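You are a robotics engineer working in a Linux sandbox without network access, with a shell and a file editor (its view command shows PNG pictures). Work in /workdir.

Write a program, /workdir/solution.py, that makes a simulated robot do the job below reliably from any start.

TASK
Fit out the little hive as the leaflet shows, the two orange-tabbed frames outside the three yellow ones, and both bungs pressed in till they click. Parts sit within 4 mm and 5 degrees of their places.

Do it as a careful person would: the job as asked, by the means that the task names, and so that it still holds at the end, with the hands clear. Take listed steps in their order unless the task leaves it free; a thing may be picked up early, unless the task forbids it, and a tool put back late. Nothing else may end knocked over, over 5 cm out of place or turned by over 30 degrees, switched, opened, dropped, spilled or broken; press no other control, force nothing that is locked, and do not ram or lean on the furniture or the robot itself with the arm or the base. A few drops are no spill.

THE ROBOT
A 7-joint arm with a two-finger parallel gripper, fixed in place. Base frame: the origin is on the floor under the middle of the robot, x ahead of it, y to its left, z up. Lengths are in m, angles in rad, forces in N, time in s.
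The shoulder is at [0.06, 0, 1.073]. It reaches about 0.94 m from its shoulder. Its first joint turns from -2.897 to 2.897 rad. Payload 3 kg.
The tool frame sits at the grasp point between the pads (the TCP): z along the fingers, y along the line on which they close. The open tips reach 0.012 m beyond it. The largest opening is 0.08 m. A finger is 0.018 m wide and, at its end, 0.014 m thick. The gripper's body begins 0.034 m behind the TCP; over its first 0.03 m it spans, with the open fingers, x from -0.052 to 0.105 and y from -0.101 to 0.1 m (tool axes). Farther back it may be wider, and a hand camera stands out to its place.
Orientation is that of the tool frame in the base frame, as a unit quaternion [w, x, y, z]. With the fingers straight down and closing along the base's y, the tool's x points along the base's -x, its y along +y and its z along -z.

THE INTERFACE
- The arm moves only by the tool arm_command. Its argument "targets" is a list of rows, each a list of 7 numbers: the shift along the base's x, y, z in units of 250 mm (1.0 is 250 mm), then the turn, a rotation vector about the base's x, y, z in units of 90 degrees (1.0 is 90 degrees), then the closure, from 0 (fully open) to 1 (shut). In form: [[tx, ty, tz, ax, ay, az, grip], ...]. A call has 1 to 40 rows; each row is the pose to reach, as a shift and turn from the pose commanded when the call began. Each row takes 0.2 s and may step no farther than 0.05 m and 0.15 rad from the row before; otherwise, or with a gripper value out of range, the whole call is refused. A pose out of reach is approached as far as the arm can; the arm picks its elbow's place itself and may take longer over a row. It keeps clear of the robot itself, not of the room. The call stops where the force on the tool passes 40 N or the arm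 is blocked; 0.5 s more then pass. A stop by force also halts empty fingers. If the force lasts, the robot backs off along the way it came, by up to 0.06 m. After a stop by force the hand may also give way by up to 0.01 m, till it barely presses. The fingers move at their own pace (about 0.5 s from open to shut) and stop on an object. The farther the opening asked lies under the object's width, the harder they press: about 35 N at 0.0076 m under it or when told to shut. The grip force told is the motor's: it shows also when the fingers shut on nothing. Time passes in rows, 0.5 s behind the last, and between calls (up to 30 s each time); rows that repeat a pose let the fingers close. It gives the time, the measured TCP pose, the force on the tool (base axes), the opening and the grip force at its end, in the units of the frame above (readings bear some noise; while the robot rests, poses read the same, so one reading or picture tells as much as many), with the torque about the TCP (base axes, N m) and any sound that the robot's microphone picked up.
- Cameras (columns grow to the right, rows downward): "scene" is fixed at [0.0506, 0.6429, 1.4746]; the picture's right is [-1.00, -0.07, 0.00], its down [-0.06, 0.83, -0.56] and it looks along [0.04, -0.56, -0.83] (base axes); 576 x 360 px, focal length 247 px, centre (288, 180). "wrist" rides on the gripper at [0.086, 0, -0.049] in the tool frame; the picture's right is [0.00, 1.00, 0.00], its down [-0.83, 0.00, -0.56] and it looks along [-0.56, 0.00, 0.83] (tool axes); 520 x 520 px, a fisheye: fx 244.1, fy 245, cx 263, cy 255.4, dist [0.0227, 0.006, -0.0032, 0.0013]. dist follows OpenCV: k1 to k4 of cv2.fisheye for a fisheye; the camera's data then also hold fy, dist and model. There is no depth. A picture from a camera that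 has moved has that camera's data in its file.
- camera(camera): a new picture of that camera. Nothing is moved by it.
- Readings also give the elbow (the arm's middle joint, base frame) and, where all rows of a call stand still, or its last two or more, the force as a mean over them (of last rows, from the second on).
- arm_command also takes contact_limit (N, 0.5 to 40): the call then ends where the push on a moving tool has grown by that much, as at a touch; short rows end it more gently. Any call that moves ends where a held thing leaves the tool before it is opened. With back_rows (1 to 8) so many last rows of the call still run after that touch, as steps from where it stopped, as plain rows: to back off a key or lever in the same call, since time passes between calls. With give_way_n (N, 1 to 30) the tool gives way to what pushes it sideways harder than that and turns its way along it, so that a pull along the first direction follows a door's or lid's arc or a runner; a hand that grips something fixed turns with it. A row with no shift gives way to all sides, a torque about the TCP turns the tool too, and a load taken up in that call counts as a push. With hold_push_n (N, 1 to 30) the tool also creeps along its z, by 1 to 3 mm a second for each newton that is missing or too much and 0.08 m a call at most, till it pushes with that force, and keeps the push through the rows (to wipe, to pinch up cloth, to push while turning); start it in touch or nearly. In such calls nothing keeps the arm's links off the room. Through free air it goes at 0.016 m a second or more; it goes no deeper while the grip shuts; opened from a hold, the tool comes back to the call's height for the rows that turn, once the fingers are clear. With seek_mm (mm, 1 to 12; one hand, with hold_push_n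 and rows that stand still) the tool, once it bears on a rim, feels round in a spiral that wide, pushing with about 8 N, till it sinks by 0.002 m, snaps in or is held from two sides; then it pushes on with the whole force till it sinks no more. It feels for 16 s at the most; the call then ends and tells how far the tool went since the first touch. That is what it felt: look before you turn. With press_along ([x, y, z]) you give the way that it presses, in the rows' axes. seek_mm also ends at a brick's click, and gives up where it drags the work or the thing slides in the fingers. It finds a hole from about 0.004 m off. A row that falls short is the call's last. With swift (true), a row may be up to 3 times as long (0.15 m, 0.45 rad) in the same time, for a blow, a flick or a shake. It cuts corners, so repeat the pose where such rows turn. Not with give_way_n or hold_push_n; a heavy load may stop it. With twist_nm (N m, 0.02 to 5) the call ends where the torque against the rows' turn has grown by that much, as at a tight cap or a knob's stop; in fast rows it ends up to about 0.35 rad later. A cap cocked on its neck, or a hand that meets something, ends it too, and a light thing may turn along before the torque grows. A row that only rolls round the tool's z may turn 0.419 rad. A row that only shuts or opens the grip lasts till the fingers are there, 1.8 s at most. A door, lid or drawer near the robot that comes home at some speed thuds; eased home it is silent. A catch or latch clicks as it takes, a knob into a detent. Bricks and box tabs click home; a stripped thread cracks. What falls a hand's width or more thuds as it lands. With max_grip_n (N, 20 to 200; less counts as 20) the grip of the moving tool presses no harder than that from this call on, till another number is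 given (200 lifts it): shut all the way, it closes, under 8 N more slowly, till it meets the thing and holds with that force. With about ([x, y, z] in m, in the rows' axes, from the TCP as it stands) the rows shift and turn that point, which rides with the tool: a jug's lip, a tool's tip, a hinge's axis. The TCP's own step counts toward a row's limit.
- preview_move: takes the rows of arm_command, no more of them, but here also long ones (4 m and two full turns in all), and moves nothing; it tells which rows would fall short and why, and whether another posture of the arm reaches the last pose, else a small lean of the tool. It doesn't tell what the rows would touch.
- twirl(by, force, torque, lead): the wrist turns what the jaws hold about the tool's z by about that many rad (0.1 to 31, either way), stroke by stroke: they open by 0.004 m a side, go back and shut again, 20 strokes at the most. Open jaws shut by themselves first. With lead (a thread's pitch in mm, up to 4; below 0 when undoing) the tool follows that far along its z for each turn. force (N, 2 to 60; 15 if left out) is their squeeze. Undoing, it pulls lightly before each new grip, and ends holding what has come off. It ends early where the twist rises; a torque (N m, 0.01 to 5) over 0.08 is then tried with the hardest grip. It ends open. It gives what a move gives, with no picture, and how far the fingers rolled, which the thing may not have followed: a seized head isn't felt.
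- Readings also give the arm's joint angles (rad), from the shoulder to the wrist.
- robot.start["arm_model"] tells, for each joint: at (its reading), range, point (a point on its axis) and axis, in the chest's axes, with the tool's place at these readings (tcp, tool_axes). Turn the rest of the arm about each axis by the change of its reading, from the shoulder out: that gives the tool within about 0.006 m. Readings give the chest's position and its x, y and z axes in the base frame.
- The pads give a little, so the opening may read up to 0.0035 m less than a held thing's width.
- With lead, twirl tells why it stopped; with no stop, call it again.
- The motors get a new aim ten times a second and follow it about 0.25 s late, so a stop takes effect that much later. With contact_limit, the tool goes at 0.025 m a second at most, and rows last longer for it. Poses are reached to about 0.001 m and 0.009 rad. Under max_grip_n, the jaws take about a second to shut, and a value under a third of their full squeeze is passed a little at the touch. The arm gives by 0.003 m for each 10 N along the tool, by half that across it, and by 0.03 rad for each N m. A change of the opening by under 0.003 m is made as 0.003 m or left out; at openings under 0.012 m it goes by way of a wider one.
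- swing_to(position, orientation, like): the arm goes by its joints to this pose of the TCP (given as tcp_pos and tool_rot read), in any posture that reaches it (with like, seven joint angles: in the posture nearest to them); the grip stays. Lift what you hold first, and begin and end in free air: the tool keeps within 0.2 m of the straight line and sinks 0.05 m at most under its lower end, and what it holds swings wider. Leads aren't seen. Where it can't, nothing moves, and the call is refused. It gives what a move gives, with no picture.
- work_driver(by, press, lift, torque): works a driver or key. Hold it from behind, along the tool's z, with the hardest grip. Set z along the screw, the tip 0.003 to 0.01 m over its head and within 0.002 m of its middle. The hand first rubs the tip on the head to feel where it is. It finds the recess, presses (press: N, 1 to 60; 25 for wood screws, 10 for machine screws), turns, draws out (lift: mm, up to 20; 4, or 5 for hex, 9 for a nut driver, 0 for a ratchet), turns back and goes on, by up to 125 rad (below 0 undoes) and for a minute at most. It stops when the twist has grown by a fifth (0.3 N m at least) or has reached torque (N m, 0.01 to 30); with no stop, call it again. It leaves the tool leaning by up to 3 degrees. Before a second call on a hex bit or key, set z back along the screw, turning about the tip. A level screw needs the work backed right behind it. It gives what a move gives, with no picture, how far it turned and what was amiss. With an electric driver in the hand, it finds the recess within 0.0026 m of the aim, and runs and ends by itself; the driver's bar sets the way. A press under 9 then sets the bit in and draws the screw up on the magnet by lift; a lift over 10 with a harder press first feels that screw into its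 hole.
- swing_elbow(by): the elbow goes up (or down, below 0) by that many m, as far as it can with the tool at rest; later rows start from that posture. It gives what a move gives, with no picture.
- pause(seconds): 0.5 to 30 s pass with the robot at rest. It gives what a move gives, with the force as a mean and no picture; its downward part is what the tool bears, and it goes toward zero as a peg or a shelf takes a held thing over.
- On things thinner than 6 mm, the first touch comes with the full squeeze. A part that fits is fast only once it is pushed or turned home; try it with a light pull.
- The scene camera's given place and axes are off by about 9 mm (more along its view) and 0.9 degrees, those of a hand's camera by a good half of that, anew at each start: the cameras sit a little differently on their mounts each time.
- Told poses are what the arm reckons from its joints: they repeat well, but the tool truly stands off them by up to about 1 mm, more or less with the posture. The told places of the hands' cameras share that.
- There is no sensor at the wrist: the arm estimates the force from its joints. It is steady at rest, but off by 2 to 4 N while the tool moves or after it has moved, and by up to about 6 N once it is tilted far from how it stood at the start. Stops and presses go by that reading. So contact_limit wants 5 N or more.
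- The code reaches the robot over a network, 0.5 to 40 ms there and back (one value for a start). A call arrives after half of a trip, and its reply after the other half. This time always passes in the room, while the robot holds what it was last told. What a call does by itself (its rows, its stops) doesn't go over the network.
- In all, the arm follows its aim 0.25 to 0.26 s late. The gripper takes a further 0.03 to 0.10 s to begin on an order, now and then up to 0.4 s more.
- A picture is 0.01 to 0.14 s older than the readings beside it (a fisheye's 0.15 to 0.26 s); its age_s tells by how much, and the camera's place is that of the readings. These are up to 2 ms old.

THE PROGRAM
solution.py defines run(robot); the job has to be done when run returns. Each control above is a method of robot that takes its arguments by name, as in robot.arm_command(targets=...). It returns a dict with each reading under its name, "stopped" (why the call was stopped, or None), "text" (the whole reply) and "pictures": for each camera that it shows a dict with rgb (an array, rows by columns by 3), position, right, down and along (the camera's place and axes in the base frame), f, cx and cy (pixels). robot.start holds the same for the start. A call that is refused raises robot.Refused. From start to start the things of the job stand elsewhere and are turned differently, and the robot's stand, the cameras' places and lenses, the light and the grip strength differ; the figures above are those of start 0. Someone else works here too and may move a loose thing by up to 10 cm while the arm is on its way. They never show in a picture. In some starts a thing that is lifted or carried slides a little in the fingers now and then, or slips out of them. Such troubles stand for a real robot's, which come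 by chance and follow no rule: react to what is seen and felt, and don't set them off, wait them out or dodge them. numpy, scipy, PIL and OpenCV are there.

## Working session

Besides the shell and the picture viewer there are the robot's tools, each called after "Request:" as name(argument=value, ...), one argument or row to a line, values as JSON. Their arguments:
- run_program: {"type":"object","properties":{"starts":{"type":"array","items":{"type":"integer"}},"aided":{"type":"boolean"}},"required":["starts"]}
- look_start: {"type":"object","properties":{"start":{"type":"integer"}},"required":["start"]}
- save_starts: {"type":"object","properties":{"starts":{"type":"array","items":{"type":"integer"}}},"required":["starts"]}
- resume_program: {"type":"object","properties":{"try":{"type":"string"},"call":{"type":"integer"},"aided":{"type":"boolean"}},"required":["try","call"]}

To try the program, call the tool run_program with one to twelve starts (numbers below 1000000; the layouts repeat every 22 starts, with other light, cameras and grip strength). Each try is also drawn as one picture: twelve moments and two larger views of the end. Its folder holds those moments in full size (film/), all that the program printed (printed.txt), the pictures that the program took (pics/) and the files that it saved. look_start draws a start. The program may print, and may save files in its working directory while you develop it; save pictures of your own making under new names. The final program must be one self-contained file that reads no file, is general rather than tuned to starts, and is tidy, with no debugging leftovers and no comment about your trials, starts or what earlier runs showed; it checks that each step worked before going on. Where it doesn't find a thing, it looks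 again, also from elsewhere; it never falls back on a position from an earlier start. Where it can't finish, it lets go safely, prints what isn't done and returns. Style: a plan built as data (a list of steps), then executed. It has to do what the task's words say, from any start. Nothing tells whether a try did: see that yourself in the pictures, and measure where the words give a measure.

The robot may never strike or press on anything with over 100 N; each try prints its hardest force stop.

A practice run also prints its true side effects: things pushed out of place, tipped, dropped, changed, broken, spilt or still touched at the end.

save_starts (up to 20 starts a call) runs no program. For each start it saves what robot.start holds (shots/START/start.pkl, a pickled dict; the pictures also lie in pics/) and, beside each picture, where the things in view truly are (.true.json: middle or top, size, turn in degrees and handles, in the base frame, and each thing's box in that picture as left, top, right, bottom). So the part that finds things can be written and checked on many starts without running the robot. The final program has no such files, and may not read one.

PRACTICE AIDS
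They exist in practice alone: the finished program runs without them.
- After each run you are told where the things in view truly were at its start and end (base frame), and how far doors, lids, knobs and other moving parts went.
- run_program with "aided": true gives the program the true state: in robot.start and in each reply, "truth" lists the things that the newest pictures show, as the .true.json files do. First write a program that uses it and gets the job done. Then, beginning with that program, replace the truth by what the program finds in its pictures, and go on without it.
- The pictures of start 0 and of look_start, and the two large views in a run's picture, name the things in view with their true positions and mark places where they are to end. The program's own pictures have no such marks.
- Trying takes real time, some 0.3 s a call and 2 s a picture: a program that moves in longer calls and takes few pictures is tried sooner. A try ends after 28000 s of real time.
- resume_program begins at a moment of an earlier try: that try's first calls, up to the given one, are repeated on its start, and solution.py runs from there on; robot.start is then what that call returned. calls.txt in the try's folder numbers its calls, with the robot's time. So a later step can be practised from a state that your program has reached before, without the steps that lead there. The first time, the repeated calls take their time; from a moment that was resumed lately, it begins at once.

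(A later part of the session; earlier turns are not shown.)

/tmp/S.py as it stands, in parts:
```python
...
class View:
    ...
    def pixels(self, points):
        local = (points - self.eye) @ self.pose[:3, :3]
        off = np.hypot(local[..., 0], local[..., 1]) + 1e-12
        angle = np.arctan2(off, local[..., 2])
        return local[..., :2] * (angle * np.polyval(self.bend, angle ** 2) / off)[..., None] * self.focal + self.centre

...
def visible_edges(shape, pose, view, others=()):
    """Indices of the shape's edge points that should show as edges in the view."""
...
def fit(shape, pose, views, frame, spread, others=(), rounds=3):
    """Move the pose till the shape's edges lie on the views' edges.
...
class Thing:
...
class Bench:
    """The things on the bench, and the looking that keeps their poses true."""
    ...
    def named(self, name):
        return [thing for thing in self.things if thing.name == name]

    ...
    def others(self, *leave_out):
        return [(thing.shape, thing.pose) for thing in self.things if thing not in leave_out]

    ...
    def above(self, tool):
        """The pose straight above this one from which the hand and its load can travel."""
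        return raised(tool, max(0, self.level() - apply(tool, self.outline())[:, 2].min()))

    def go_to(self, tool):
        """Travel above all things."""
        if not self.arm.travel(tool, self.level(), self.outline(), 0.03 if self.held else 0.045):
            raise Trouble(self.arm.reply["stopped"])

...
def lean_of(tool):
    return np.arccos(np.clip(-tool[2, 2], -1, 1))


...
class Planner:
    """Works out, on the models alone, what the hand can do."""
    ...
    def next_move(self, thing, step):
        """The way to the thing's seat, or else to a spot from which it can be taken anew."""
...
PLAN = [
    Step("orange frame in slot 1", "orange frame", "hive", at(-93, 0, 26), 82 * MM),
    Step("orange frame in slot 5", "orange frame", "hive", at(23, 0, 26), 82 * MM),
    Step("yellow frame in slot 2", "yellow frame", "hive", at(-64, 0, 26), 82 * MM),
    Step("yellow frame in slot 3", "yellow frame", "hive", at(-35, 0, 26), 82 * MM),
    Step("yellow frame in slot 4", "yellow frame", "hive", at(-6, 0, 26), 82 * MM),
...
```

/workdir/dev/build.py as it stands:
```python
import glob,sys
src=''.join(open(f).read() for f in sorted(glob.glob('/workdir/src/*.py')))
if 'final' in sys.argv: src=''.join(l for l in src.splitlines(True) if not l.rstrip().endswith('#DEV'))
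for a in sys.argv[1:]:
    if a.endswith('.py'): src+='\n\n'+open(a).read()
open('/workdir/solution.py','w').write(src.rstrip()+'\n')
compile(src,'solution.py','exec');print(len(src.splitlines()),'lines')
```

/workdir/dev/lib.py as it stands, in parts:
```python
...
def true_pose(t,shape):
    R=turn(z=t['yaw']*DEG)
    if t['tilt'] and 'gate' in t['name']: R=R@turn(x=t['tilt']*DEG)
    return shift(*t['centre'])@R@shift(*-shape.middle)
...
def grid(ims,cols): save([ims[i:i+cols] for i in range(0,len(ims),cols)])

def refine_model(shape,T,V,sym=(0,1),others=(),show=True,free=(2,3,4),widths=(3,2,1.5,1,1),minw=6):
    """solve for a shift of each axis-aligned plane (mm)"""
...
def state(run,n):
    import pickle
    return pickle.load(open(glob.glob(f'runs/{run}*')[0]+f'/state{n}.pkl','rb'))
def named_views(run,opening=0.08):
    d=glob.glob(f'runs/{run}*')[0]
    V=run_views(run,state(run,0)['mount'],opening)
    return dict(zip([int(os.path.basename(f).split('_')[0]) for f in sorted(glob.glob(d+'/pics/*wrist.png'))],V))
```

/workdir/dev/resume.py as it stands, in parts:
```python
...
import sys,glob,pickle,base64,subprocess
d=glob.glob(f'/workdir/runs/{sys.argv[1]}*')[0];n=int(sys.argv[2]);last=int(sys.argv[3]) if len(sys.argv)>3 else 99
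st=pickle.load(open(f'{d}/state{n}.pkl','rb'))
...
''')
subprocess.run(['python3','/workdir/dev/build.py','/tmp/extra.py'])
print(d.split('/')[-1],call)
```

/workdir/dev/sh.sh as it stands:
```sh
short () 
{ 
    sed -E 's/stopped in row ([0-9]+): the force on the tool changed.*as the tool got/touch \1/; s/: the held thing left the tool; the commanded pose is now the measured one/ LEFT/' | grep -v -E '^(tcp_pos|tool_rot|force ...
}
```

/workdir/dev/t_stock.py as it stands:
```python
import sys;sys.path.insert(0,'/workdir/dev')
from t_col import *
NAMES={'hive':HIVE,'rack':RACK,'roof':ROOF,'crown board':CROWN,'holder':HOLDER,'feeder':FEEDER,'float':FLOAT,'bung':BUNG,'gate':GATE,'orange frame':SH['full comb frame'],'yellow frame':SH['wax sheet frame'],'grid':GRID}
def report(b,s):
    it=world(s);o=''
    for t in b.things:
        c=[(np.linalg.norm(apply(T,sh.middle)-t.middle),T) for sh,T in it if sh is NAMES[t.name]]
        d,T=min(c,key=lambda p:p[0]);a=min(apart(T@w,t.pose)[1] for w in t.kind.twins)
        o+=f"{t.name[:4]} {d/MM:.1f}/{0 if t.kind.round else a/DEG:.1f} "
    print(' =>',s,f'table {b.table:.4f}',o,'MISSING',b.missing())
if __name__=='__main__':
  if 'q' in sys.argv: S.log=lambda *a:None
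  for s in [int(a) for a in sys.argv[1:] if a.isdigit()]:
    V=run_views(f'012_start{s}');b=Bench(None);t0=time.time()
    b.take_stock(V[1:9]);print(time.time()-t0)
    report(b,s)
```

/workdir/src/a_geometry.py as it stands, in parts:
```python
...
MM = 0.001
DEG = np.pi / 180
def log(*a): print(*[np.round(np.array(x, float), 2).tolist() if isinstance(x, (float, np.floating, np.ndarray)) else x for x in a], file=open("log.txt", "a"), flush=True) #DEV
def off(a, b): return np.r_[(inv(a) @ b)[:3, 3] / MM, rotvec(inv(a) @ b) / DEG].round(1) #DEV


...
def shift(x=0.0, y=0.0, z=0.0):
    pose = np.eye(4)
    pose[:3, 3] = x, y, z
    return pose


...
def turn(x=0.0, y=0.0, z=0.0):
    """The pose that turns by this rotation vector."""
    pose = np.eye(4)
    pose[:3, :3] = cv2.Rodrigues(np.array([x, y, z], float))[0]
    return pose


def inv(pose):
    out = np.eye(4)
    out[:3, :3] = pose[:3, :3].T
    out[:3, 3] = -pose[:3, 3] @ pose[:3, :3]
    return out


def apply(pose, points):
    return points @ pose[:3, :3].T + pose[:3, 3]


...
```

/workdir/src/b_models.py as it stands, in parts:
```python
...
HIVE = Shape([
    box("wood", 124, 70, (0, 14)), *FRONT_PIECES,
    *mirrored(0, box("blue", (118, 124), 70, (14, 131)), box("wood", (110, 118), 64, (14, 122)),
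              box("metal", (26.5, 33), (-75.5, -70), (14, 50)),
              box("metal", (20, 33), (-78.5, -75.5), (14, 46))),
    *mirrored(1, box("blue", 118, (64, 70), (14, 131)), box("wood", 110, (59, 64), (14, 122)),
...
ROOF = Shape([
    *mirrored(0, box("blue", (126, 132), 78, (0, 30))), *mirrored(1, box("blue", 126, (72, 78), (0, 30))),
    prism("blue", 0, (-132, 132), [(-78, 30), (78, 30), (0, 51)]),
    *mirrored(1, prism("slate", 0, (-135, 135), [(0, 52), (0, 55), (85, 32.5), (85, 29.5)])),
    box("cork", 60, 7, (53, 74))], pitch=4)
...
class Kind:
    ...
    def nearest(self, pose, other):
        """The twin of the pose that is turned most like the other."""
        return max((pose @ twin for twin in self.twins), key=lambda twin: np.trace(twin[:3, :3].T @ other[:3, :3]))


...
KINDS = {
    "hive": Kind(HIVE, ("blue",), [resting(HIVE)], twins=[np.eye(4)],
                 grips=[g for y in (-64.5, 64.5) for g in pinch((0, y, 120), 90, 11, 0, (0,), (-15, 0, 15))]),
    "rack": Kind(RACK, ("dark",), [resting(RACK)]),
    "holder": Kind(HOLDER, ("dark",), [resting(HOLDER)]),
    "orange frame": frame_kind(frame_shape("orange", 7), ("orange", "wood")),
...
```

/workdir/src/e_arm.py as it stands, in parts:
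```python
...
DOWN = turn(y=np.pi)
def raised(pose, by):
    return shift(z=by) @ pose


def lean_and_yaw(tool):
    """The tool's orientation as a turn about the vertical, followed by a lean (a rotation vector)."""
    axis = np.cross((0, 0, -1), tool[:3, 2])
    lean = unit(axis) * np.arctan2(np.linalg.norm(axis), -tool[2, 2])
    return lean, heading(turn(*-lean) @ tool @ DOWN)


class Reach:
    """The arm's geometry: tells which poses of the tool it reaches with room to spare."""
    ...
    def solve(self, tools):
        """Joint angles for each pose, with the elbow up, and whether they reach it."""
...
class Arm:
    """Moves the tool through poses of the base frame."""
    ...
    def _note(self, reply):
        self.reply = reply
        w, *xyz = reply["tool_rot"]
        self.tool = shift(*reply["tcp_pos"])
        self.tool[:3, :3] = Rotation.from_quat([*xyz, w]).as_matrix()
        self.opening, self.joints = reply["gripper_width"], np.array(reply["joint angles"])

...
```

```bash
cd /workdir; cat > dev/t_state.py <<'E'
import sys;sys.path.insert(0,'/workdir/dev')
from t_stock import *
def load(run,n):
    st=state(run,n)
    class A: pass
    a=A();a.reach=Reach.__new__(Reach);a.reach.__dict__.update(st['reach'])
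    b=Bench(a);b.things=[Thing(*t) for t in st['things']];b.mount,b.table,b.table_rgb,b.ground=st['mount'],st['table'],st['rgb'],st['ground']
    return b
if __name__=='__main__':
  for s in eval(sys.argv[2]):
    b=load(f'{sys.argv[1]}_start{s}/'[:-1],0) if 0 else load(f'{sys.argv[1]}_start{s}',0);report(b,s%22)
E
sed -i "s#glob.glob(f'runs/{run}\*')\[0\]#(glob.glob(f'runs/{run}')+glob.glob(f'runs/{run}*'))[0]#g" dev/lib.py
sed -i "s#d=glob.glob(f'/workdir/runs/{sys.argv\[1\]}\*')\[0\]#d='/workdir/runs/'+sys.argv[1]#" dev/resume.py
python3 dev/t_state.py 016 '[1,2,3,4,5,6,8,9,10,11,12,13]' | sed 's/ MISSING \[\]//; s/table 0.//' | sed -E 's/ [a-z]{4} [01]\.[0-9]\/[01]\.[0-9]//g'; for s in 1 2 3 4 5 6 8 9 10 11 12 13; do grep -E "^grid" runs/016_start$s/log.txt | head -1; done
```

```text
 => 1 7396 hive 2.2/0.0 crow 2.2/0.3 roof 2.4/0.4 oran 2.4/0.3 oran 2.7/0.7 yell 2.3/0.2 yell 2.7/0.3 yell 2.3/0.2 grid 2.2/0.3 feed 2.1/0.3 floa 2.2/0.5 bung 2.4/0.0 bung 2.4/0.0 hold 4.5/0.0 gate 2.6/0.3 rack 2.3/0.3 
 => 2 7403 hold 3.2/0.1 
 => 3 7394 hold 2.9/0.1 
 => 4 7400 roof 2.0/0.5 oran 2.1/0.0 yell 2.1/0.2 
 => 5 7394 hold 2.5/0.0 
 => 6 7396 hold 3.5/0.2 
 => 8 7395 oran 2.1/0.1 hold 3.5/0.1 
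 => 9 7400 hold 3.1/0.1 
 => 10 7395 grid 562.7/25.0 hold 3.3/0.4 rack 224.8/3.8 
 => 11 7396 grid 350.6/9.2 hold 2.3/0.1 rack 139.9/1.4 
 => 12 7400 hold 2.8/0.3 
 => 13 7393 hold 3.1/0.2 
grid [0.39, 0.26, 0.23, 0.09, 0.09]
grid [0.41, 0.25, 0.19, 0.17, 0.12]
grid [0.41, 0.32, 0.18, 0.16, 0.16]
grid [0.5, 0.34, 0.33, 0.27, 0.16]
grid [0.35, 0.23, 0.21, 0.1, 0.07]
grid [0.35, 0.28, 0.26, 0.24, 0.24]
grid [0.43, 0.25, 0.22, 0.21, 0.17]
grid [0.43, 0.28, 0.13, 0.1, 0.07]
grid [0.26, 0.25, 0.23, 0.22, 0.11]
grid [0.4, 0.37, 0.3, 0.19, 0.17]
grid [0.35, 0.31, 0.28, 0.26, 0.22]
grid [0.43, 0.3, 0.22, 0.22, 0.18]
```

```bash
cd /workdir; . dev/sh.sh; sed -n '/== gate/,/== first/p' runs/016_start1/log.txt | short | head -40; cat > /tmp/b.py <<'E'
import sys;sys.path.insert(0,'/workdir/dev')
from t_state import *
from plan_lay import draw
def looks(run):
    L=[json.loads(l) for l in open(f'runs/{run}/looks.jsonl')];D=named_views(run);V=list(D.values())[1:]
    for v,l in zip(V,L): v.opening=l['opening']
    return V,L
if __name__=='__main__':
  ims=[]
  for run,n,name in (('016_start1',10,'bung'),('016_start5',12,'roof'),('016_start9',12,'roof')):
    V,L=looks(run);b=load(run,n);t=state(run,n)['time'];k=[i for i,l in enumerate(L) if l['t']>t+.1][0]
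    ims.append(V[k].rgb)
  grid(ims,3)
E
cp /tmp/b.py dev/looks.py; python3 /tmp/b.py
```

```text
== gate in front of the entrance 365.3
  way gate False False 45.0 67.0 [515.35, -48.9, 743.18]
   confirm gate 0.86 0.96 [-0.3, 0.0, -0.6, 0.0, 0.1, 0.0]
   grip 50.9 33.2 [-0.6, -0.2, -0.5, 0.1, -0.1, -0.1]
   in hand [0.74, 0.74] [1.1, 0.5, 1.2, 0.1, 1.0, 0.4]
   stop: touch 9 [] [1.2, -1.1, 1.2]
   put down 1.3
   confirm gate 0.74 0.98 [0.1, 0.3, -0.6, 0.0, 0.3, 0.2]
  way gate True False 56.0 31.0 [656.78, 219.74, 771.14]
   confirm gate 0.71 0.94 [-0.6, 0.0, -0.1, 0.0, 0.2, 0.1]
   grip 15.6 33.7 [0.4, 0.0, 0.5, -0.1, -0.2, -0.1]
   in hand [0.78, 0.77] [0.5, 0.8, 0.7, 0.1, -0.1, -0.6]
   confirm hive 0.74 0.74 [0.4, 0.1, 0.0, 0.0, 0.0, 0.0]
   left (0, 0) 0.7 [0.2, -1.0, 0.3]
   confirm hive 0.7 0.93 [-0.3, 0.6, 0.0, 0.0, 0.0, -0.0]
   check 0.65 [0.9, 0.7, -1.1, 3.2, -0.5, -0.3]
== crown board on the hive 466.9
  way hive False True 0.0 27.0 [665.87, 245.12, 739.64]
   confirm hive 0.68 0.83 [-0.3, -0.4, 0.0, 0.0, 0.0, -0.1]
   grip 11.0 34.7 [0.1, 0.1, 0.7, 0.1, 0.1, -0.2]
   dragged [-10.6, 22.6, -0.3, -0.1, 0.0, -26.1] [-1.6, -1.1, -0.1] 10.8
   confirm hive 0.67 0.81 [0.6, 0.6, -0.0, -0.0, 0.0, 0.1]
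  way hive False True 0.13 27.0 [664.88, 244.76, 739.64]
   confirm hive 0.7 0.81 [-0.7, 0.1, -0.0, 0.0, -0.0, -0.0]
   grip 10.8 33.9 [0.8, -0.4, -0.4, 0.0, -0.3, -0.1]
   dragged [0.1, 0.1, -0.5, -0.1, 0.2, -1.2] [1.8, -1.0, 0.3] 11.0
   confirm hive 0.73 0.83 [-0.5, 1.3, -0.0, -0.0, 0.0, 0.3]
  way crown board True False 0.0 40.0 [667.14, 244.04, 862.26]
   confirm crown board 0.85 0.8 [0.3, 0.2, 0.0, 0.0, 0.0, 0.1]
   grip 22.8 33.9 [0.5, 0.0, -0.2, -0.1, -0.2, 0.1]
   in hand [0.77, 0.77] [-0.0, 0.6, -0.4, -0.0, 0.1, 0.0]
   confirm hive 0.65 0.81 [0.2, 0.0, 0.0, -0.0, 0.0, 0.1]
   in hand [0.74, 0.74] [0.4, 0.2, -0.3, 0.0, 0.0, -0.1]
   left (0, 0) 0.01 [-0.9, -1.2, 5.5]
   check 0.87 [-0.2, -0.1, -0.3, 0.2, -0.2, -0.2]
== first bung pressed in 606.8Traceback (most recent call last):
  File "/tmp/b.py", line 11, in <module>
    V,L=looks(run);b=load(run,n);t=state(run,n)['time'];k=[i for i,l in enumerate(L) if l['t']>t+.1][0]
                                                                                        ^^^^^^^^^^^
TypeError: '>' not supported between instances of 'NoneType' and 'float'
```

View /workdir/dev/m.png

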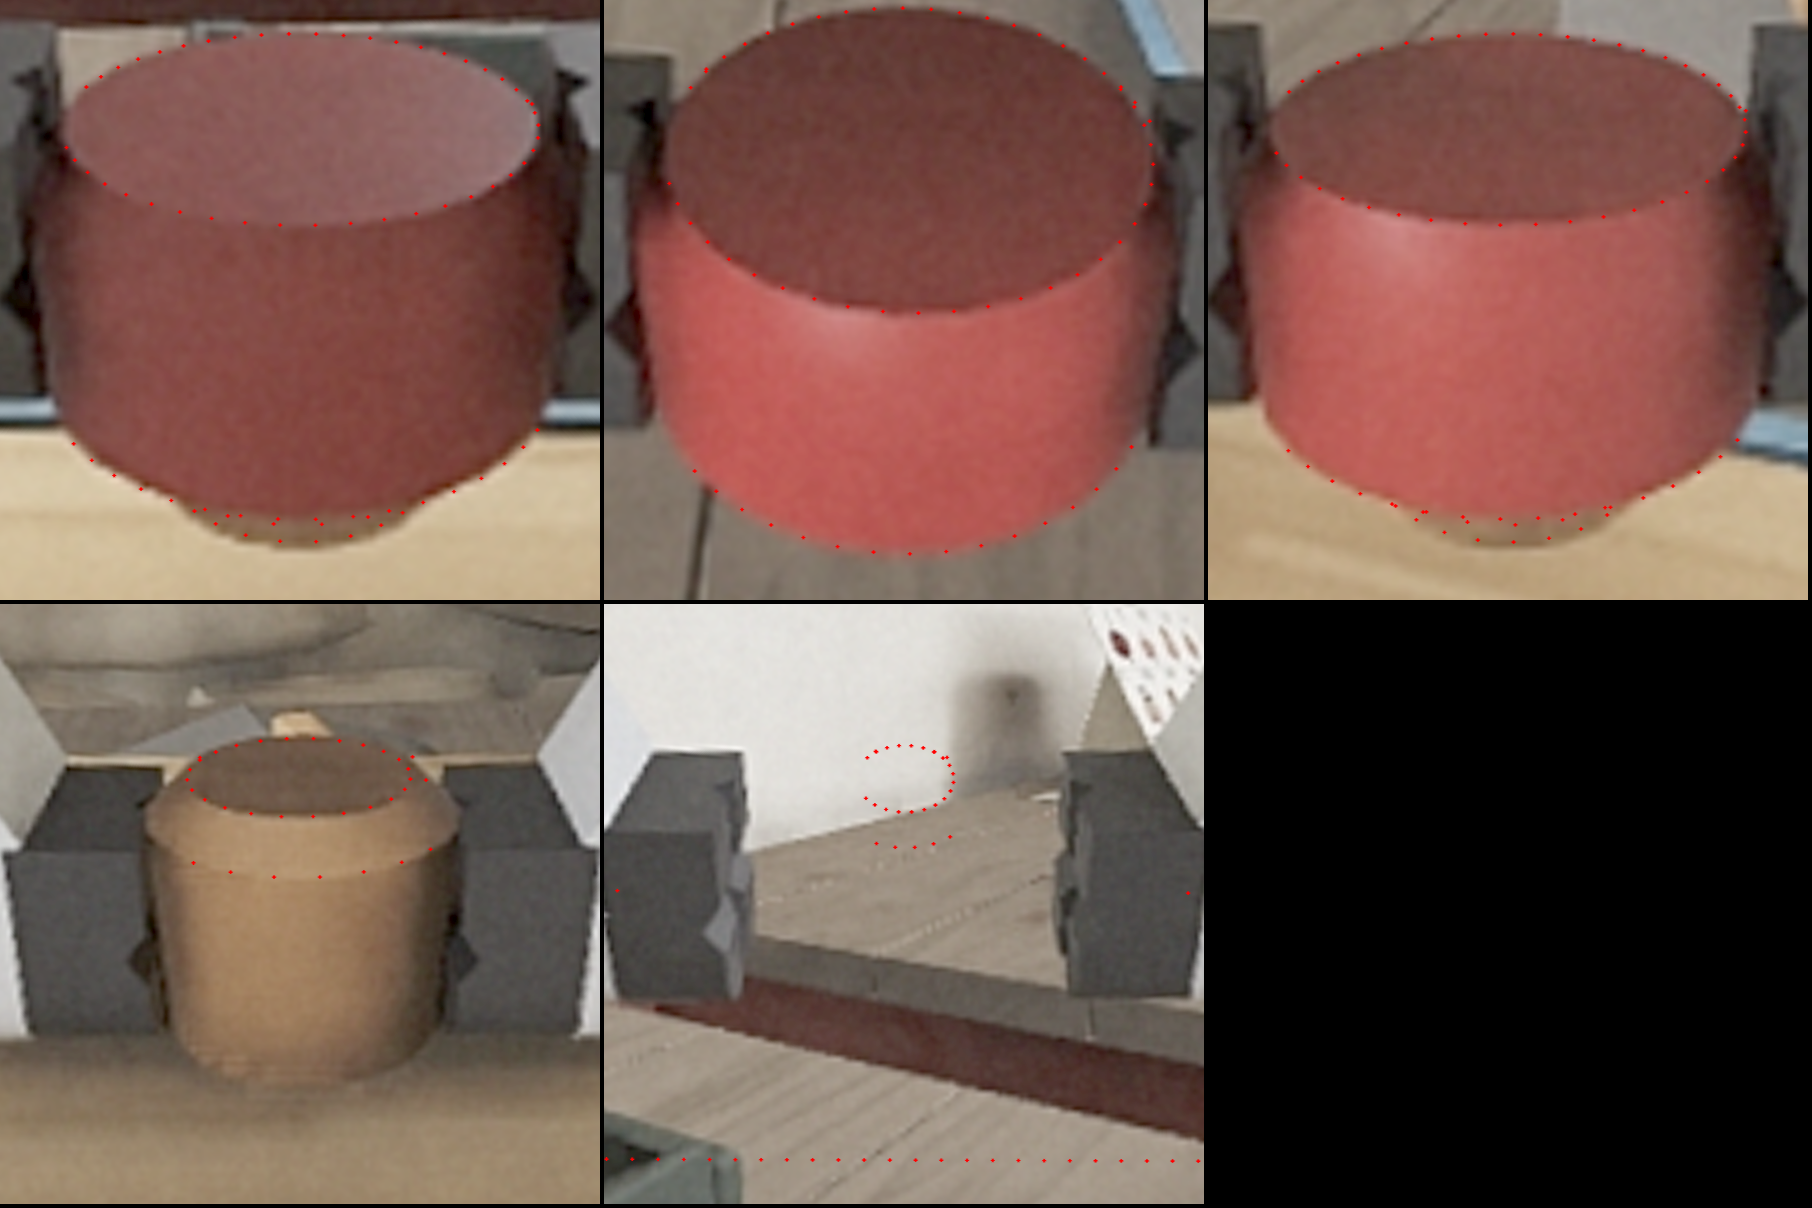

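```bash
cd /workdir; cat > dev/looks.py <<'E'
import sys;sys.path.insert(0,'/workdir/dev')
from t_state import *
def looks(run):
    V=list(named_views(run).values())[1:]
    T=[float(l.split()[1]) for l in open(f'runs/{run}/calls.txt') if l.split()[3]=='camera']
    L=[json.loads(l) for l in open(f'runs/{run}/looks.jsonl')]
    for v,l,t in zip(V,L,T): v.opening=l['opening'];l['t']=t
    return V,L
def after(L,t): return [i for i,l in enumerate(L) if l['t']>t+.1][0]
E
cat > /tmp/b.py <<'E'
import sys;sys.path.insert(0,'/workdir/dev')
from looks import *
ims=[]
for run,n,name in (('016_start1',10,'bung'),('016_start5',12,'roof'),('016_start9',12,'roof')):
    V,L=looks(run);k=after(L,state(run,n)['time']);print(len(V),len(L),k,[t for t in L[k]['truth'] if name in t['name']])
    ims.append(V[k].rgb)
grid(ims,3)
E
python3 /tmp/b.py | cut -c1-500; grep -A12 "== first bung" runs/016_start1/log.txt | grep -c touch
```

```text
139 139 47 [{'name': 'red bung', 'centre': [0.478, 0.221, 0.751], 'size': [0.03, 0.03, 0.023], 'yaw': 95.0, 'tilt': 0, 'foot_top_z': [0.74, 0.763]}, {'name': 'red bung', 'centre': [0.675, 0.042, 0.751], 'size': [0.03, 0.03, 0.023], 'yaw': -69.0, 'tilt': 0, 'foot_top_z': [0.74, 0.763]}]
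60 60 50 [{'name': 'hive roof', 'centre': [0.719, 0.619, 0.777], 'size': [0.27, 0.168, 0.074], 'yaw': -97.0, 'tilt': 0, 'foot_top_z': [0.74, 0.814]}]
86 86 50 [{'name': 'hive roof', 'centre': [0.708, 0.617, 0.777], 'size': [0.27, 0.168, 0.074], 'yaw': -78.0, 'tilt': 0, 'foot_top_z': [0.74, 0.814]}]
0
```

View /workdir/dev/m.png

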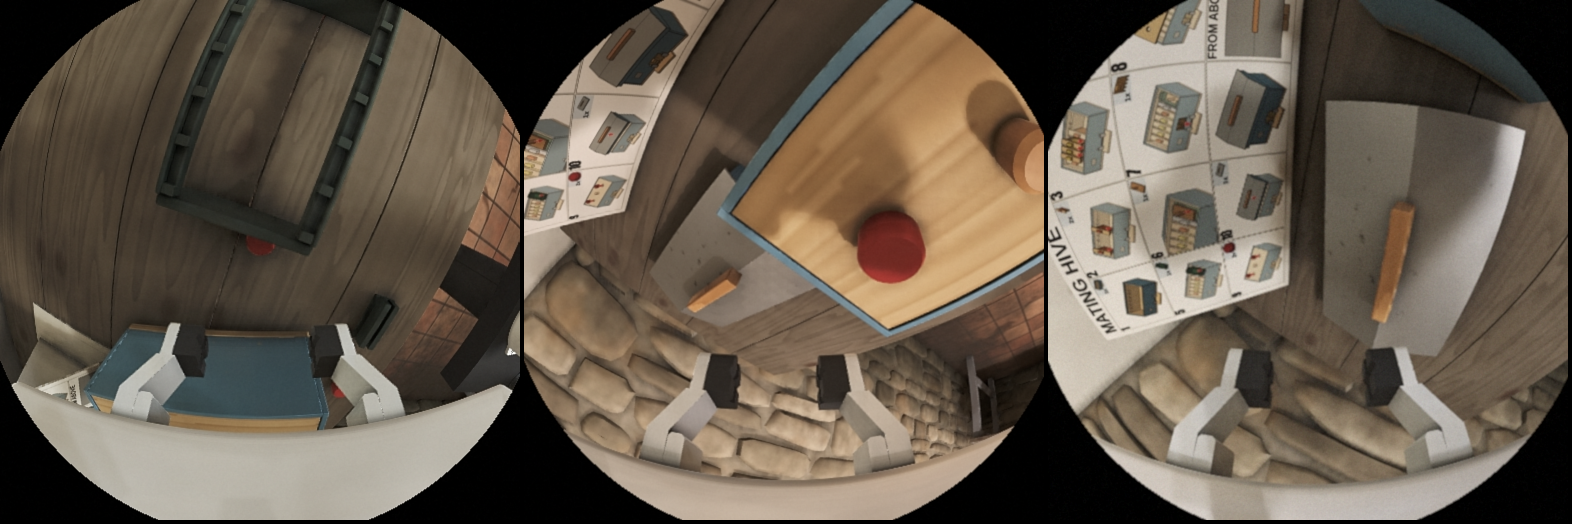

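```bash
cd /workdir; grep -H "joint angles" runs/016_start*/log.txt | sed 's/runs.016_//; s/.log.txt:joint angles//' | awk 'NR%2==0'; python3 - <<'E'
import sys;sys.path.insert(0,'/workdir/dev')
from looks import *
V,L=looks('016_start5');b=load('016_start5',12)
print(b.arm.reach.low.round(2),b.arm.reach.high.round(2))
for k in (49,50,51,52): 
    v=V[k];print(k,L[k]['t'],v.tool[:3,3].round(3),np.round(lean_and_yaw(v.tool)[0]/DEG),round(lean_and_yaw(v.tool)[1]/DEG),b.arm.reach.solve([v.tool])[0].round(2))
P=Planner(b);w=P.next_move(b.named('roof')[0],PLAN[12]);T=b.named('roof')[0].pose@w.grip.pose;print(T[:3,3],np.round(lean_and_yaw(T)[0]/DEG),lean_and_yaw(T)[1]/DEG,b.arm.reach.solve([T,b.above(raised(T,.05))])[0].round(2))
E
awk '$2>604 && $2<625' runs/016_start5/calls.txt | tr '\n' ';'; grep -h -E "heard|stops so far" runs/016_start*/log.txt | sort | uniq -c; grep -h "pressed [-0-9]" runs/016_start*/log.txt | tr -d '\n'
```

```text
start10: [0.728, 0.52, -0.485, 1.936, 0.344, 0.764, 0.702]
start12: [0.613, 0.731, -0.188, 1.52, -0.175, 0.855, 1.482]
start13: [0.18, 0.712, 0.054, 1.518, -0.04, 0.911, -1.454]
start2: [0.159, 1.028, 0.236, 0.993, -0.513, 1.096, -1.67]
start3: [0.276, 0.97, -0.155, 1.066, 0.143, 1.114, 1.56]
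start4: [0.572, 0.305, -0.377, 2.283, 0.663, 0.438, -1.199]
start5: [2.588, -1.14, -1.906, 1.635, -1.141, 1.237, -2.203]
start6: [1.173, 0.667, -1.03, 2.065, 0.777, 0.862, 0.988]
start8: [-0.124, 0.949, 0.459, 1.187, -0.417, 1.098, -3.163]
start9: [0.679, 0.777, -0.227, 1.473, 0.483, 0.752, -1.018]
[-2.74 -1.61 -2.74  0.8  -2.74 -0.46 -3.53] [2.74 1.61 2.74 2.92 2.74 3.   1.96]
49 604.9 [0.691 0.237 0.922] [-1. -0. -0.] 180 [[ 0.36  0.54 -0.    1.7  -0.01  0.9  -2.77]]
50 609.6 [0.704 0.42  0.938] [15. -6.  0.] 128 [[ 0.53  0.71  0.03  1.43  0.22  0.77 -1.83]]
51 615.0 [0.703 0.424 0.938] [16. -7.  0.] 125 [[ 0.53  0.71  0.03  1.44  0.23  0.75 -1.78]]
52 617.5 [0.704 0.425 0.938] [17. -7.  0.] 125 [[ 0.53  0.71  0.03  1.44  0.24  0.74 -1.79]]
[0.71279012 0.57107736 0.81543885] [ 29. -11.   0.] 85.20090306588392 [[ 0.65  1.27  0.09  0.84  0.35  0.59 -1.08]
 [ 0.66  1.04  0.06  0.97  0.34  0.7  -1.03]]
262 604.8 s arm_command;263 604.9 s camera;264 609.6 s arm_command;265 609.6 s camera;266 610.8 s arm_command;267 611.7 s arm_command;268 613.0 s arm_command;269 613.8 s arm_command;270 614.9 s arm_command;271 615.0 s camera;272 617.5 s arm_command;273 617.5 s camera;274 618.6 s arm_command;275 619.5 s arm_command;276 620.5 s arm_command;277 621.2 s arm_command;278 622.3 s arm_command;279 622.4 s camera;280 624.9 s arm_command;     20 heard: snap
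      2 stops so far: 1, the hardest at 40 N
   pressed 0.24   pressed 0.82   pressed 0.91   pressed -1.47   pressed 0.97   pressed 0.54   pressed 0.13   pressed -0.28   pressed 1.11   pressed 0.43   pressed 0.49   pressed -0.09   pressed 1.55   pressed 0.98   pressed 0.71   pressed 0.16   pressed -0.37   pressed 0.08   pressed 0.97   pressed 0.39
```

```bash
cd /workdir; cat > /tmp/x.py <<'E'
def run(robot):
    arm=Arm(robot);b=Bench(arm)
    def show(w): log(w,arm.reply["time_s"],arm.joints,"nom",arm.reach.solve([arm.tool])[0][0][:3],arm.tool[:3,3],np.array(arm.reply["elbow"]),arm.reply["stopped"])
    def swing(goal):
        x,y,z,w=Rotation.from_matrix(goal[:3,:3]).as_quat()
        try: arm._note(robot.swing_to(position=goal[:3,3].tolist(),orientation=[w,x,y,z],like=arm.reach.solve([goal])[0][0].tolist()))
        except robot.Refused as e: log("refused",str(e))
        show("swing");log("   off",off(goal,arm.tool))
    P=lambda x,y,yaw,z=0.94,lean=0: shift(x,y,z)@turn(z=yaw*DEG)@turn(y=lean*DEG)@DOWN
    seq=[P(.7,-.1,90),P(.7,.3,0),P(.45,.14,60),P(.7,.3,170),P(.45,.3,-30),P(.69,.24,180),P(.45,0,100,lean=30),P(.7,.4,-60)]
    for g in seq: b.go_to(g);show("plain")
    swing(P(.7,.4,-60,1.0));log(arm.reply["text"])
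    for g in seq:
        b.go_to(g);show("go   ")
        if abs(arm.joints[2])>0.3:
            arm._note(robot.swing_elbow(by=0.3));show("elbow");log("   off",off(g,arm.tool))
    log(arm.reply["text"])
    for g in seq[:5]: swing(g)
    g=P(1.0,.6,0);b.go_to(g);show("far");log(arm.reply["text"])
E
python3 dev/build.py /tmp/x.py
```

```text
1650 lines
```

Request:
run_program(
  starts=[5],
  aided=true,
)

```text
start 5: the program ran to its end; ended at 119 s after 24 calls; force stops 0; side effects: none; picture: runs/017_start5/film.png
truly, at the start (base frame, m): hive box middle [0.673, 0.308, 0.805], turned -90.0 degrees; full comb frame middle [0.705, -0.024, 0.797], turned -90.0 degrees; wax sheet frame middle [0.705, 0.09, 0.797], turned -90.0 degrees; wax sheet frame middle [0.705, 0.014, 0.797], turned -90.0 degrees; wax sheet frame middle [0.705, -0.1, 0.797], turned -90.0 degrees; full comb frame middle [0.705, -0.062, 0.797], turned -90.0 degrees; queen excluder grid middle [0.705, 0.052, 0.794], turned -90.0 degrees; green feeder middle [0.572, -0.105, 0.766], turned -164.0 degrees; cork float middle [0.592, 0.117, 0.763], turned -144.0 degrees; entrance gate middle [0.517, 0.139, 0.749], turned -112.0 degrees; crown board middle [0.51, 0.597, 0.754], turned 83.0 degrees; hive roof middle [0.719, 0.619, 0.777], turned -97.0 degrees; red bung middle [0.471, 0.025, 0.751], turned -23.0 degrees; red bung middle [0.448, 0.298, 0.751], turned 22.0 degrees
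truly, at the end (base frame, m): hive box middle [0.673, 0.308, 0.805], turned -90.0 degrees; full comb frame middle [0.705, -0.024, 0.797], turned -90.0 degrees; wax sheet frame middle [0.705, 0.09, 0.797], turned -90.0 degrees; wax sheet frame middle [0.705, 0.014, 0.797], turned -90.0 degrees; wax sheet frame middle [0.705, -0.1, 0.797], turned -90.0 degrees; full comb frame middle [0.705, -0.062, 0.797], turned -90.0 degrees; queen excluder grid middle [0.705, 0.052, 0.794], turned -90.0 degrees; green feeder middle [0.572, -0.105, 0.766], turned -164.0 degrees; cork float middle [0.592, 0.117, 0.763], turned -144.0 degrees; entrance gate middle [0.517, 0.139, 0.749], turned -112.0 degrees; crown board middle [0.51, 0.597, 0.754], turned 83.0 degrees; hive roof middle [0.719, 0.619, 0.777], turned -97.0 degrees; red bung middle [0.471, 0.025, 0.751], turned -23.0 degrees; red bung middle [0.448, 0.298, 0.751], turned 22.0 degrees; hive leaflet middle [0.985, 0.457, 0.873], turned -94.0 degrees
```

```bash
cd /workdir; . dev/sh.sh; cat runs/017_start5/log.txt | short 190 | tr -d ','
```

```text
plain 4.8 [0.31 0.5 -0.52 1.8 0.3 0.92 -1.91] nom [-0.15 0.44 -0.0] [0.7 -0.1 0.94] [0.28 0.03 1.32] None
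plain 9.1 [0.94 0.73 -0.65 1.5 0.46 1.07 0.19] nom [0.44 0.62 -0.0] [0.7 0.3 0.94] [0.25 0.18 1.27] None
plain 12.5 [1.05 -0.23 -0.73 2.65 -0.24 0.68 -0.52] nom [0.35 -0.18 0.0] [0.45 0.14 0.94] [0.1 -0.04 1.39] None
plain 17.4 [0.78 0.66 -0.44 1.51 0.3 1.03 -2.7] nom [0.44 0.62 -0.0] [0.7 0.3 0.94] [0.26 0.16 1.27] None
plain 25.2 [2.12 0.31 -1.46 2.39 0.45 0.77 0.86] nom [0.66 0.03 0.0] [0.45 0.3 0.94] [0.08 0.13 1.37] None
plain 33.1 [0.74 0.56 -0.45 1.68 0.29 0.97 -2.95] nom [0.36 0.52 0.0] [0.69 0.24 0.94] [0.25 0.13 1.3] None
plain 38.1 [1.06 -0.34 -0.89 2.68 -1.01 0.99 -0.84] nom [0.21 -0.22 -0.05] [0.45 -0.0 0.94] [0.09 -0.08 1.39] None
plain 45.4 [0.98 0.91 -0.67 1.2 0.56 1.21 1.36] nom [0.56 0.79 0.0] [0.7 0.4 0.94] [0.26 0.21 1.22] None
swing 47.3 [0.56 0.75 -0.0 1.13 0.0 1.25 1.6] nom [0.56 0.75 0.0] [0.7 0.4 1.0] [0.29 0.15 1.25] None
   off [-0.1 0.2 -0.1 -0.1 0.1 0.0]
go    53.4 [-0.35 0.45 0.21 1.81 -0.12 0.9 -1.65] nom [-0.16 0.44 0.0] [0.7 -0.1 0.94] [0.26 -0.05 1.32] None
go    57.8 [0.36 0.62 0.09 1.51 -0.07 1.02 0.48] nom [0.44 0.62 -0.0] [0.7 0.3 0.94] [0.29 0.1 1.28] None
go    61.1 [0.18 -0.18 0.17 2.66 0.06 0.66 -0.75] nom [0.34 -0.18 0.0] [0.45 0.14 0.94] [0.08 0.02 1.4] None
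go    66.1 [0.18 0.65 0.32 1.51 -0.22 1.03 -2.41] nom [0.44 0.62 0.0] [0.7 0.3 0.94] [0.3 0.07 1.28] None
   off [0.6 0.7 -0.6 -0.1 -0.3 0.2]
go    74.7 [0.61 0.04 0.04 2.4 0.0 0.71 1.17] nom [0.65 0.04 0.0] [0.45 0.3 0.94] [0.13 0.06 1.39] None
go    82.6 [0.12 0.54 0.29 1.68 -0.18 0.96 -2.66] nom [0.37 0.52 -0.0] [0.69 0.24 0.94] [0.28 0.05 1.3] None
go    87.6 [0.09 -0.22 0.07 2.72 -0.76 0.78 -1.01] nom [0.21 -0.22 -0.05] [0.45 0.0 0.94] [0.07 0.01 1.4] None
go    94.9 [0.49 0.79 0.1 1.22 -0.08 1.13 1.64] nom [0.56 0.79 -0.0] [0.7 0.4 0.94] [0.31 0.14 1.24] None
mean force: [1.25 -1.98 3.45]
swing 100.2 [-0.2 0.44 0.05 1.81 -0.02 0.89 -1.71] nom [-0.16 0.44 0.0] [0.7 -0.1 0.94] [0.26 -0.04 1.32] None
   off [0.2 0.3 0.0 0.2 0.0 -0.0]
swing 103.8 [0.46 0.62 -0.02 1.52 0.01 1.01 0.44] nom [0.44 0.62 -0.0] [0.7 0.3 0.94] [0.28 0.11 1.28] None
   off [0.0 0.2 -0.3 0.3 -0.1 0.1]
swing 106.4 [0.3 -0.18 0.04 2.66 0.01 0.66 -0.71] nom [0.34 -0.18 0.0] [0.45 0.14 0.94] [0.08 0.01 1.4] None
   off [0.1 0.2 0.2 0.1 -0.1 -0.1]
swing 109.6 [0.46 0.62 -0.03 1.52 0.02 1.0 -2.55] nom [0.44 0.62 0.0] [0.7 0.3 0.94] [0.28 0.11 1.28] None
   off [0.5 0.0 -0.7 0.2 0.1 -0.2]
swing 115.3 [0.74 0.03 -0.08 2.4 0.0 0.7 1.18] nom [0.66 0.03 -0.0] [0.45 0.3 0.94] [0.13 0.06 1.39] None
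   off [0.2 -0.0 -0.2 0.1 -0.1 -0.1]
far 118.7 [0.58 1.18 0.03 0.52 -0.03 1.44 0.86] nom [0.59 1.1 0.0] [0.73 0.45 0.94] [0.33 0.18 1.12] None
out of reach approached as far as the arm can: row 11 (row 11: the arm is stretched; short by 0.043 m and 0.035 rad)
```

```bash
cd /workdir; cat > /tmp/b.py <<'E'
import sys;sys.path.insert(0,'/workdir/dev')
from looks import *
ims=[]
for run in ('016_start3','016_start13','016_start4'):
    V,L=looks(run);ks=[k for k,l in enumerate(L) if l['held']=='roof'];k=ks[0]
    T0=[np.array(p) for n,p,f in L[k]['things'] if n=='roof'][0]
    pre=[j for j in range(after(L,state(run,12)['time']),k)][-1:]
    far=[j for j in range(9)]
    st=[np.array(p) for n,p,f in L[10]['things'] if n=='roof'][0]
    if run!='016_start4':
        refine_model(ROOF,st,[V[j] for j in far+pre],others=load(run,0).others()[:1],minw=15)
    R=[(fit(ROOF,V[k].tool@inv(g.pose),[V[k]],V[k].tool,np.array([1.5*DEG,4*DEG,2*DEG,2.5*MM,.8*MM,2.5*MM])),g) for g in KINDS['roof'].grips[:20] if abs(lean_of(V[k].tool@inv(g.pose)@DOWN))<.1 and g.cost==0]
    (T,q),g=max(R,key=lambda p:p[0][1]);print(q,off(V[k].tool,T@g.pose))
    im=cv2.resize(V[k].rgb,None,fx=1.4,fy=1.4,interpolation=cv2.INTER_CUBIC)
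    for x,y in V[k].pixels(apply(T,ROOF.edge[visible_edges(ROOF,T,V[k])])): cv2.circle(im,(int((x*1.4+.2)*16),int((y*1.4+.2)*16)),16,(255,0,0),-1,cv2.LINE_AA,4)
    ims.append(im[:640,40:690])
grid(ims,3)
E
python3 /tmp/b.py
```

```text
s-50.3+ -> -52.6 (85) | s53.2+ -> 52.5 (394) | x60+ -> 59.4 (95) | x132+ -> 130.7 (96) | x135+ -> 134.9 (536) | y7+ -> 7.3 (611) | y78+ -> 76.2 (201) | y85+ -> 84.0 (1038) | z0- -> -1.0 (53) | z53- -> 54.8 (36) | z74+ -> 73.1 (99)
pose [ 0.02 -0.08  0.72]
0.5965045968083609 [-0.3  0.4 -0.6 -1.   0.2  0.7]
s-50.3+ -> -51.9 (36) | s53.2+ -> 52.4 (328) | x60+ -> 59.3 (83) | x132+ -> 132.2 (161) | x135+ -> 135.3 (767) | y7+ -> 7.6 (688) | y78+ -> 76.6 (80) | y85+ -> 84.0 (1063) | z0- -> 1.3 (22) | z53- -> 53.0 (30) | z74+ -> 73.5 (88)
pose [-0.12 -0.01  0.22]
0.6016117045390793 [ 0.8  0.2  1.4 -0.4 -0.1  0.3]
0.4885795565175645 [ 1.   0.2 -0.3  0.4  1.6  0.3]
```

View /workdir/dev/m.png

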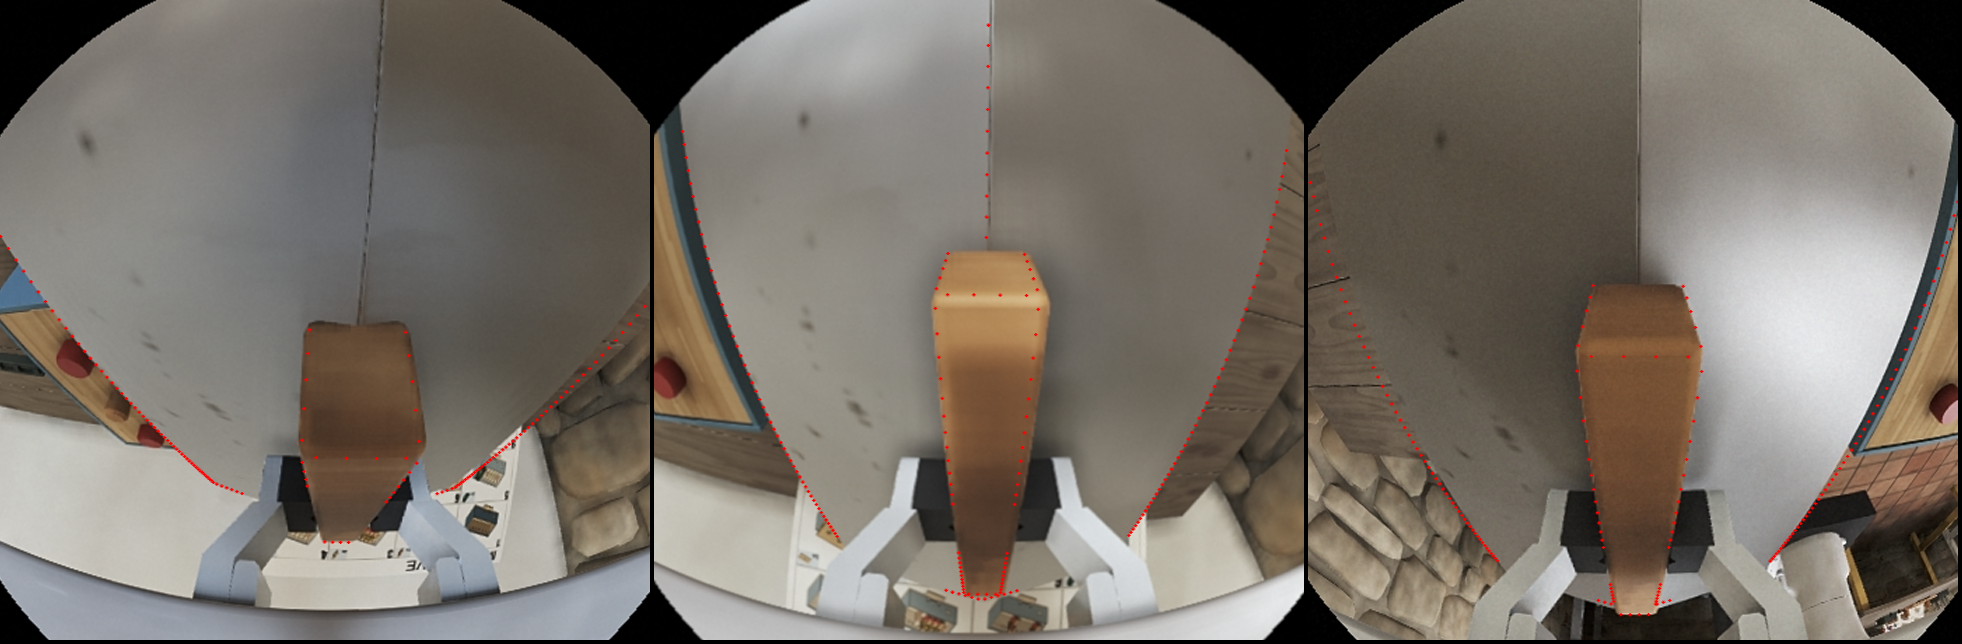

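```bash
cd /workdir; cat > /tmp/b.py <<'E'
import sys;sys.path.insert(0,'/workdir/dev')
from looks import *
def tp(l,name,sh):
    t=[t for t in l['truth'] if name in t['name'] and 'leaf' not in t['name']]
    return true_pose(t[0],sh) if t else None
for s in (1,2,3,4,6,8,9,10,12,13):
    run=f'016_start{s}';V,L=looks(run);ks=[k for k,l in enumerate(L) if l['held']=='roof']
    H=[tp(l,'hive box',HIVE) for l in L[:ks[0]+2]];H=[h for h in H if h is not None][-1]
    est=lambda k,nm:[np.array(p) for n,p,f in L[k]['things'] if n==nm][0]
    k=ks[1];R=tp(L[k],'hive roof',ROOF)
    f=lambda a:np.array2string(a[[0,1,5]],precision=1,suppress_small=True)
    Rn=KINDS['roof'].nearest(R,H)
    print(s,'hive est before',f(off(H,est(ks[0],'hive'))),'crown',f(off(H,KINDS['roof'].nearest(est(ks[0],'crown board'),H))),'after side look',f(off(H,est(k,'hive'))),'true roof over hive',f(off(H,Rn)),[t['tilt'] for t in L[k]['truth'] if 'roof' in t['name']])
E
python3 /tmp/b.py
```

```text
1 hive est before [0.4 1.9 0.4] crown [0.8 1.7 0.4] after side look [-2.  -3.6  0. ] true roof over hive [ 1.7 -4.9  0. ] [1]
2 hive est before [ 0.7  0.5 -0.1] crown [-0.3  1.1 -0.1] after side look [ 4.   3.3 -0.5] true roof over hive [1.2 4.1 0. ] [0]
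3 hive est before [ 1.2  1.  -0.1] crown [ 0.5 -0.1 -0.1] after side look [ 1.   4.1 -0.1] true roof over hive [-0.2  4.2 -0. ] [1]
4 hive est before [-0.6 -2.5 -0.9] crown [-1.1 -0.3 -0.3] after side look [-1.1 -6.2 -0.5] true roof over hive [ 0.7 -6.   0. ] [2]
6 hive est before [ 1.1  0.6 -0.2] crown [ 1.2 -0.1 -0.3] after side look [2.2 0.7 0. ] true roof over hive [3.7 0.6 0. ] [1]
8 hive est before [ 0.7 -1.2 -0.2] crown [ 0.1 -0.4 -0.2] after side look [ 2.6 -0.9 -0.4] true roof over hive [ 2.6 -0.1  0. ] [0]
9 hive est before [ 0.2  0.6 -0.4] crown [ 0.6  0.5 -0.3] after side look [-0.5  1.4  0.3] true roof over hive [-2.1  1.9  1. ] [2]
10 hive est before [ 1.4  0.5 -0.2] crown [-0.5  2.2 -0.3] after side look [ 1.6  1.5 -0.3] true roof over hive [1.8 1.6 0. ] [0]
12 hive est before [-0.9  1.7  0.2] crown [0.1 0.7 0.5] after side look [-0.1  2.7  0.8] true roof over hive [-0.1  1.   1. ] [0]
13 hive est before [-1.  -0.4 -0.2] crown [-2.6  0.8 -0.1] after side look [-0.9  0.4 -0.2] true roof over hive [-0.9  1.2 -0. ] [1]
```

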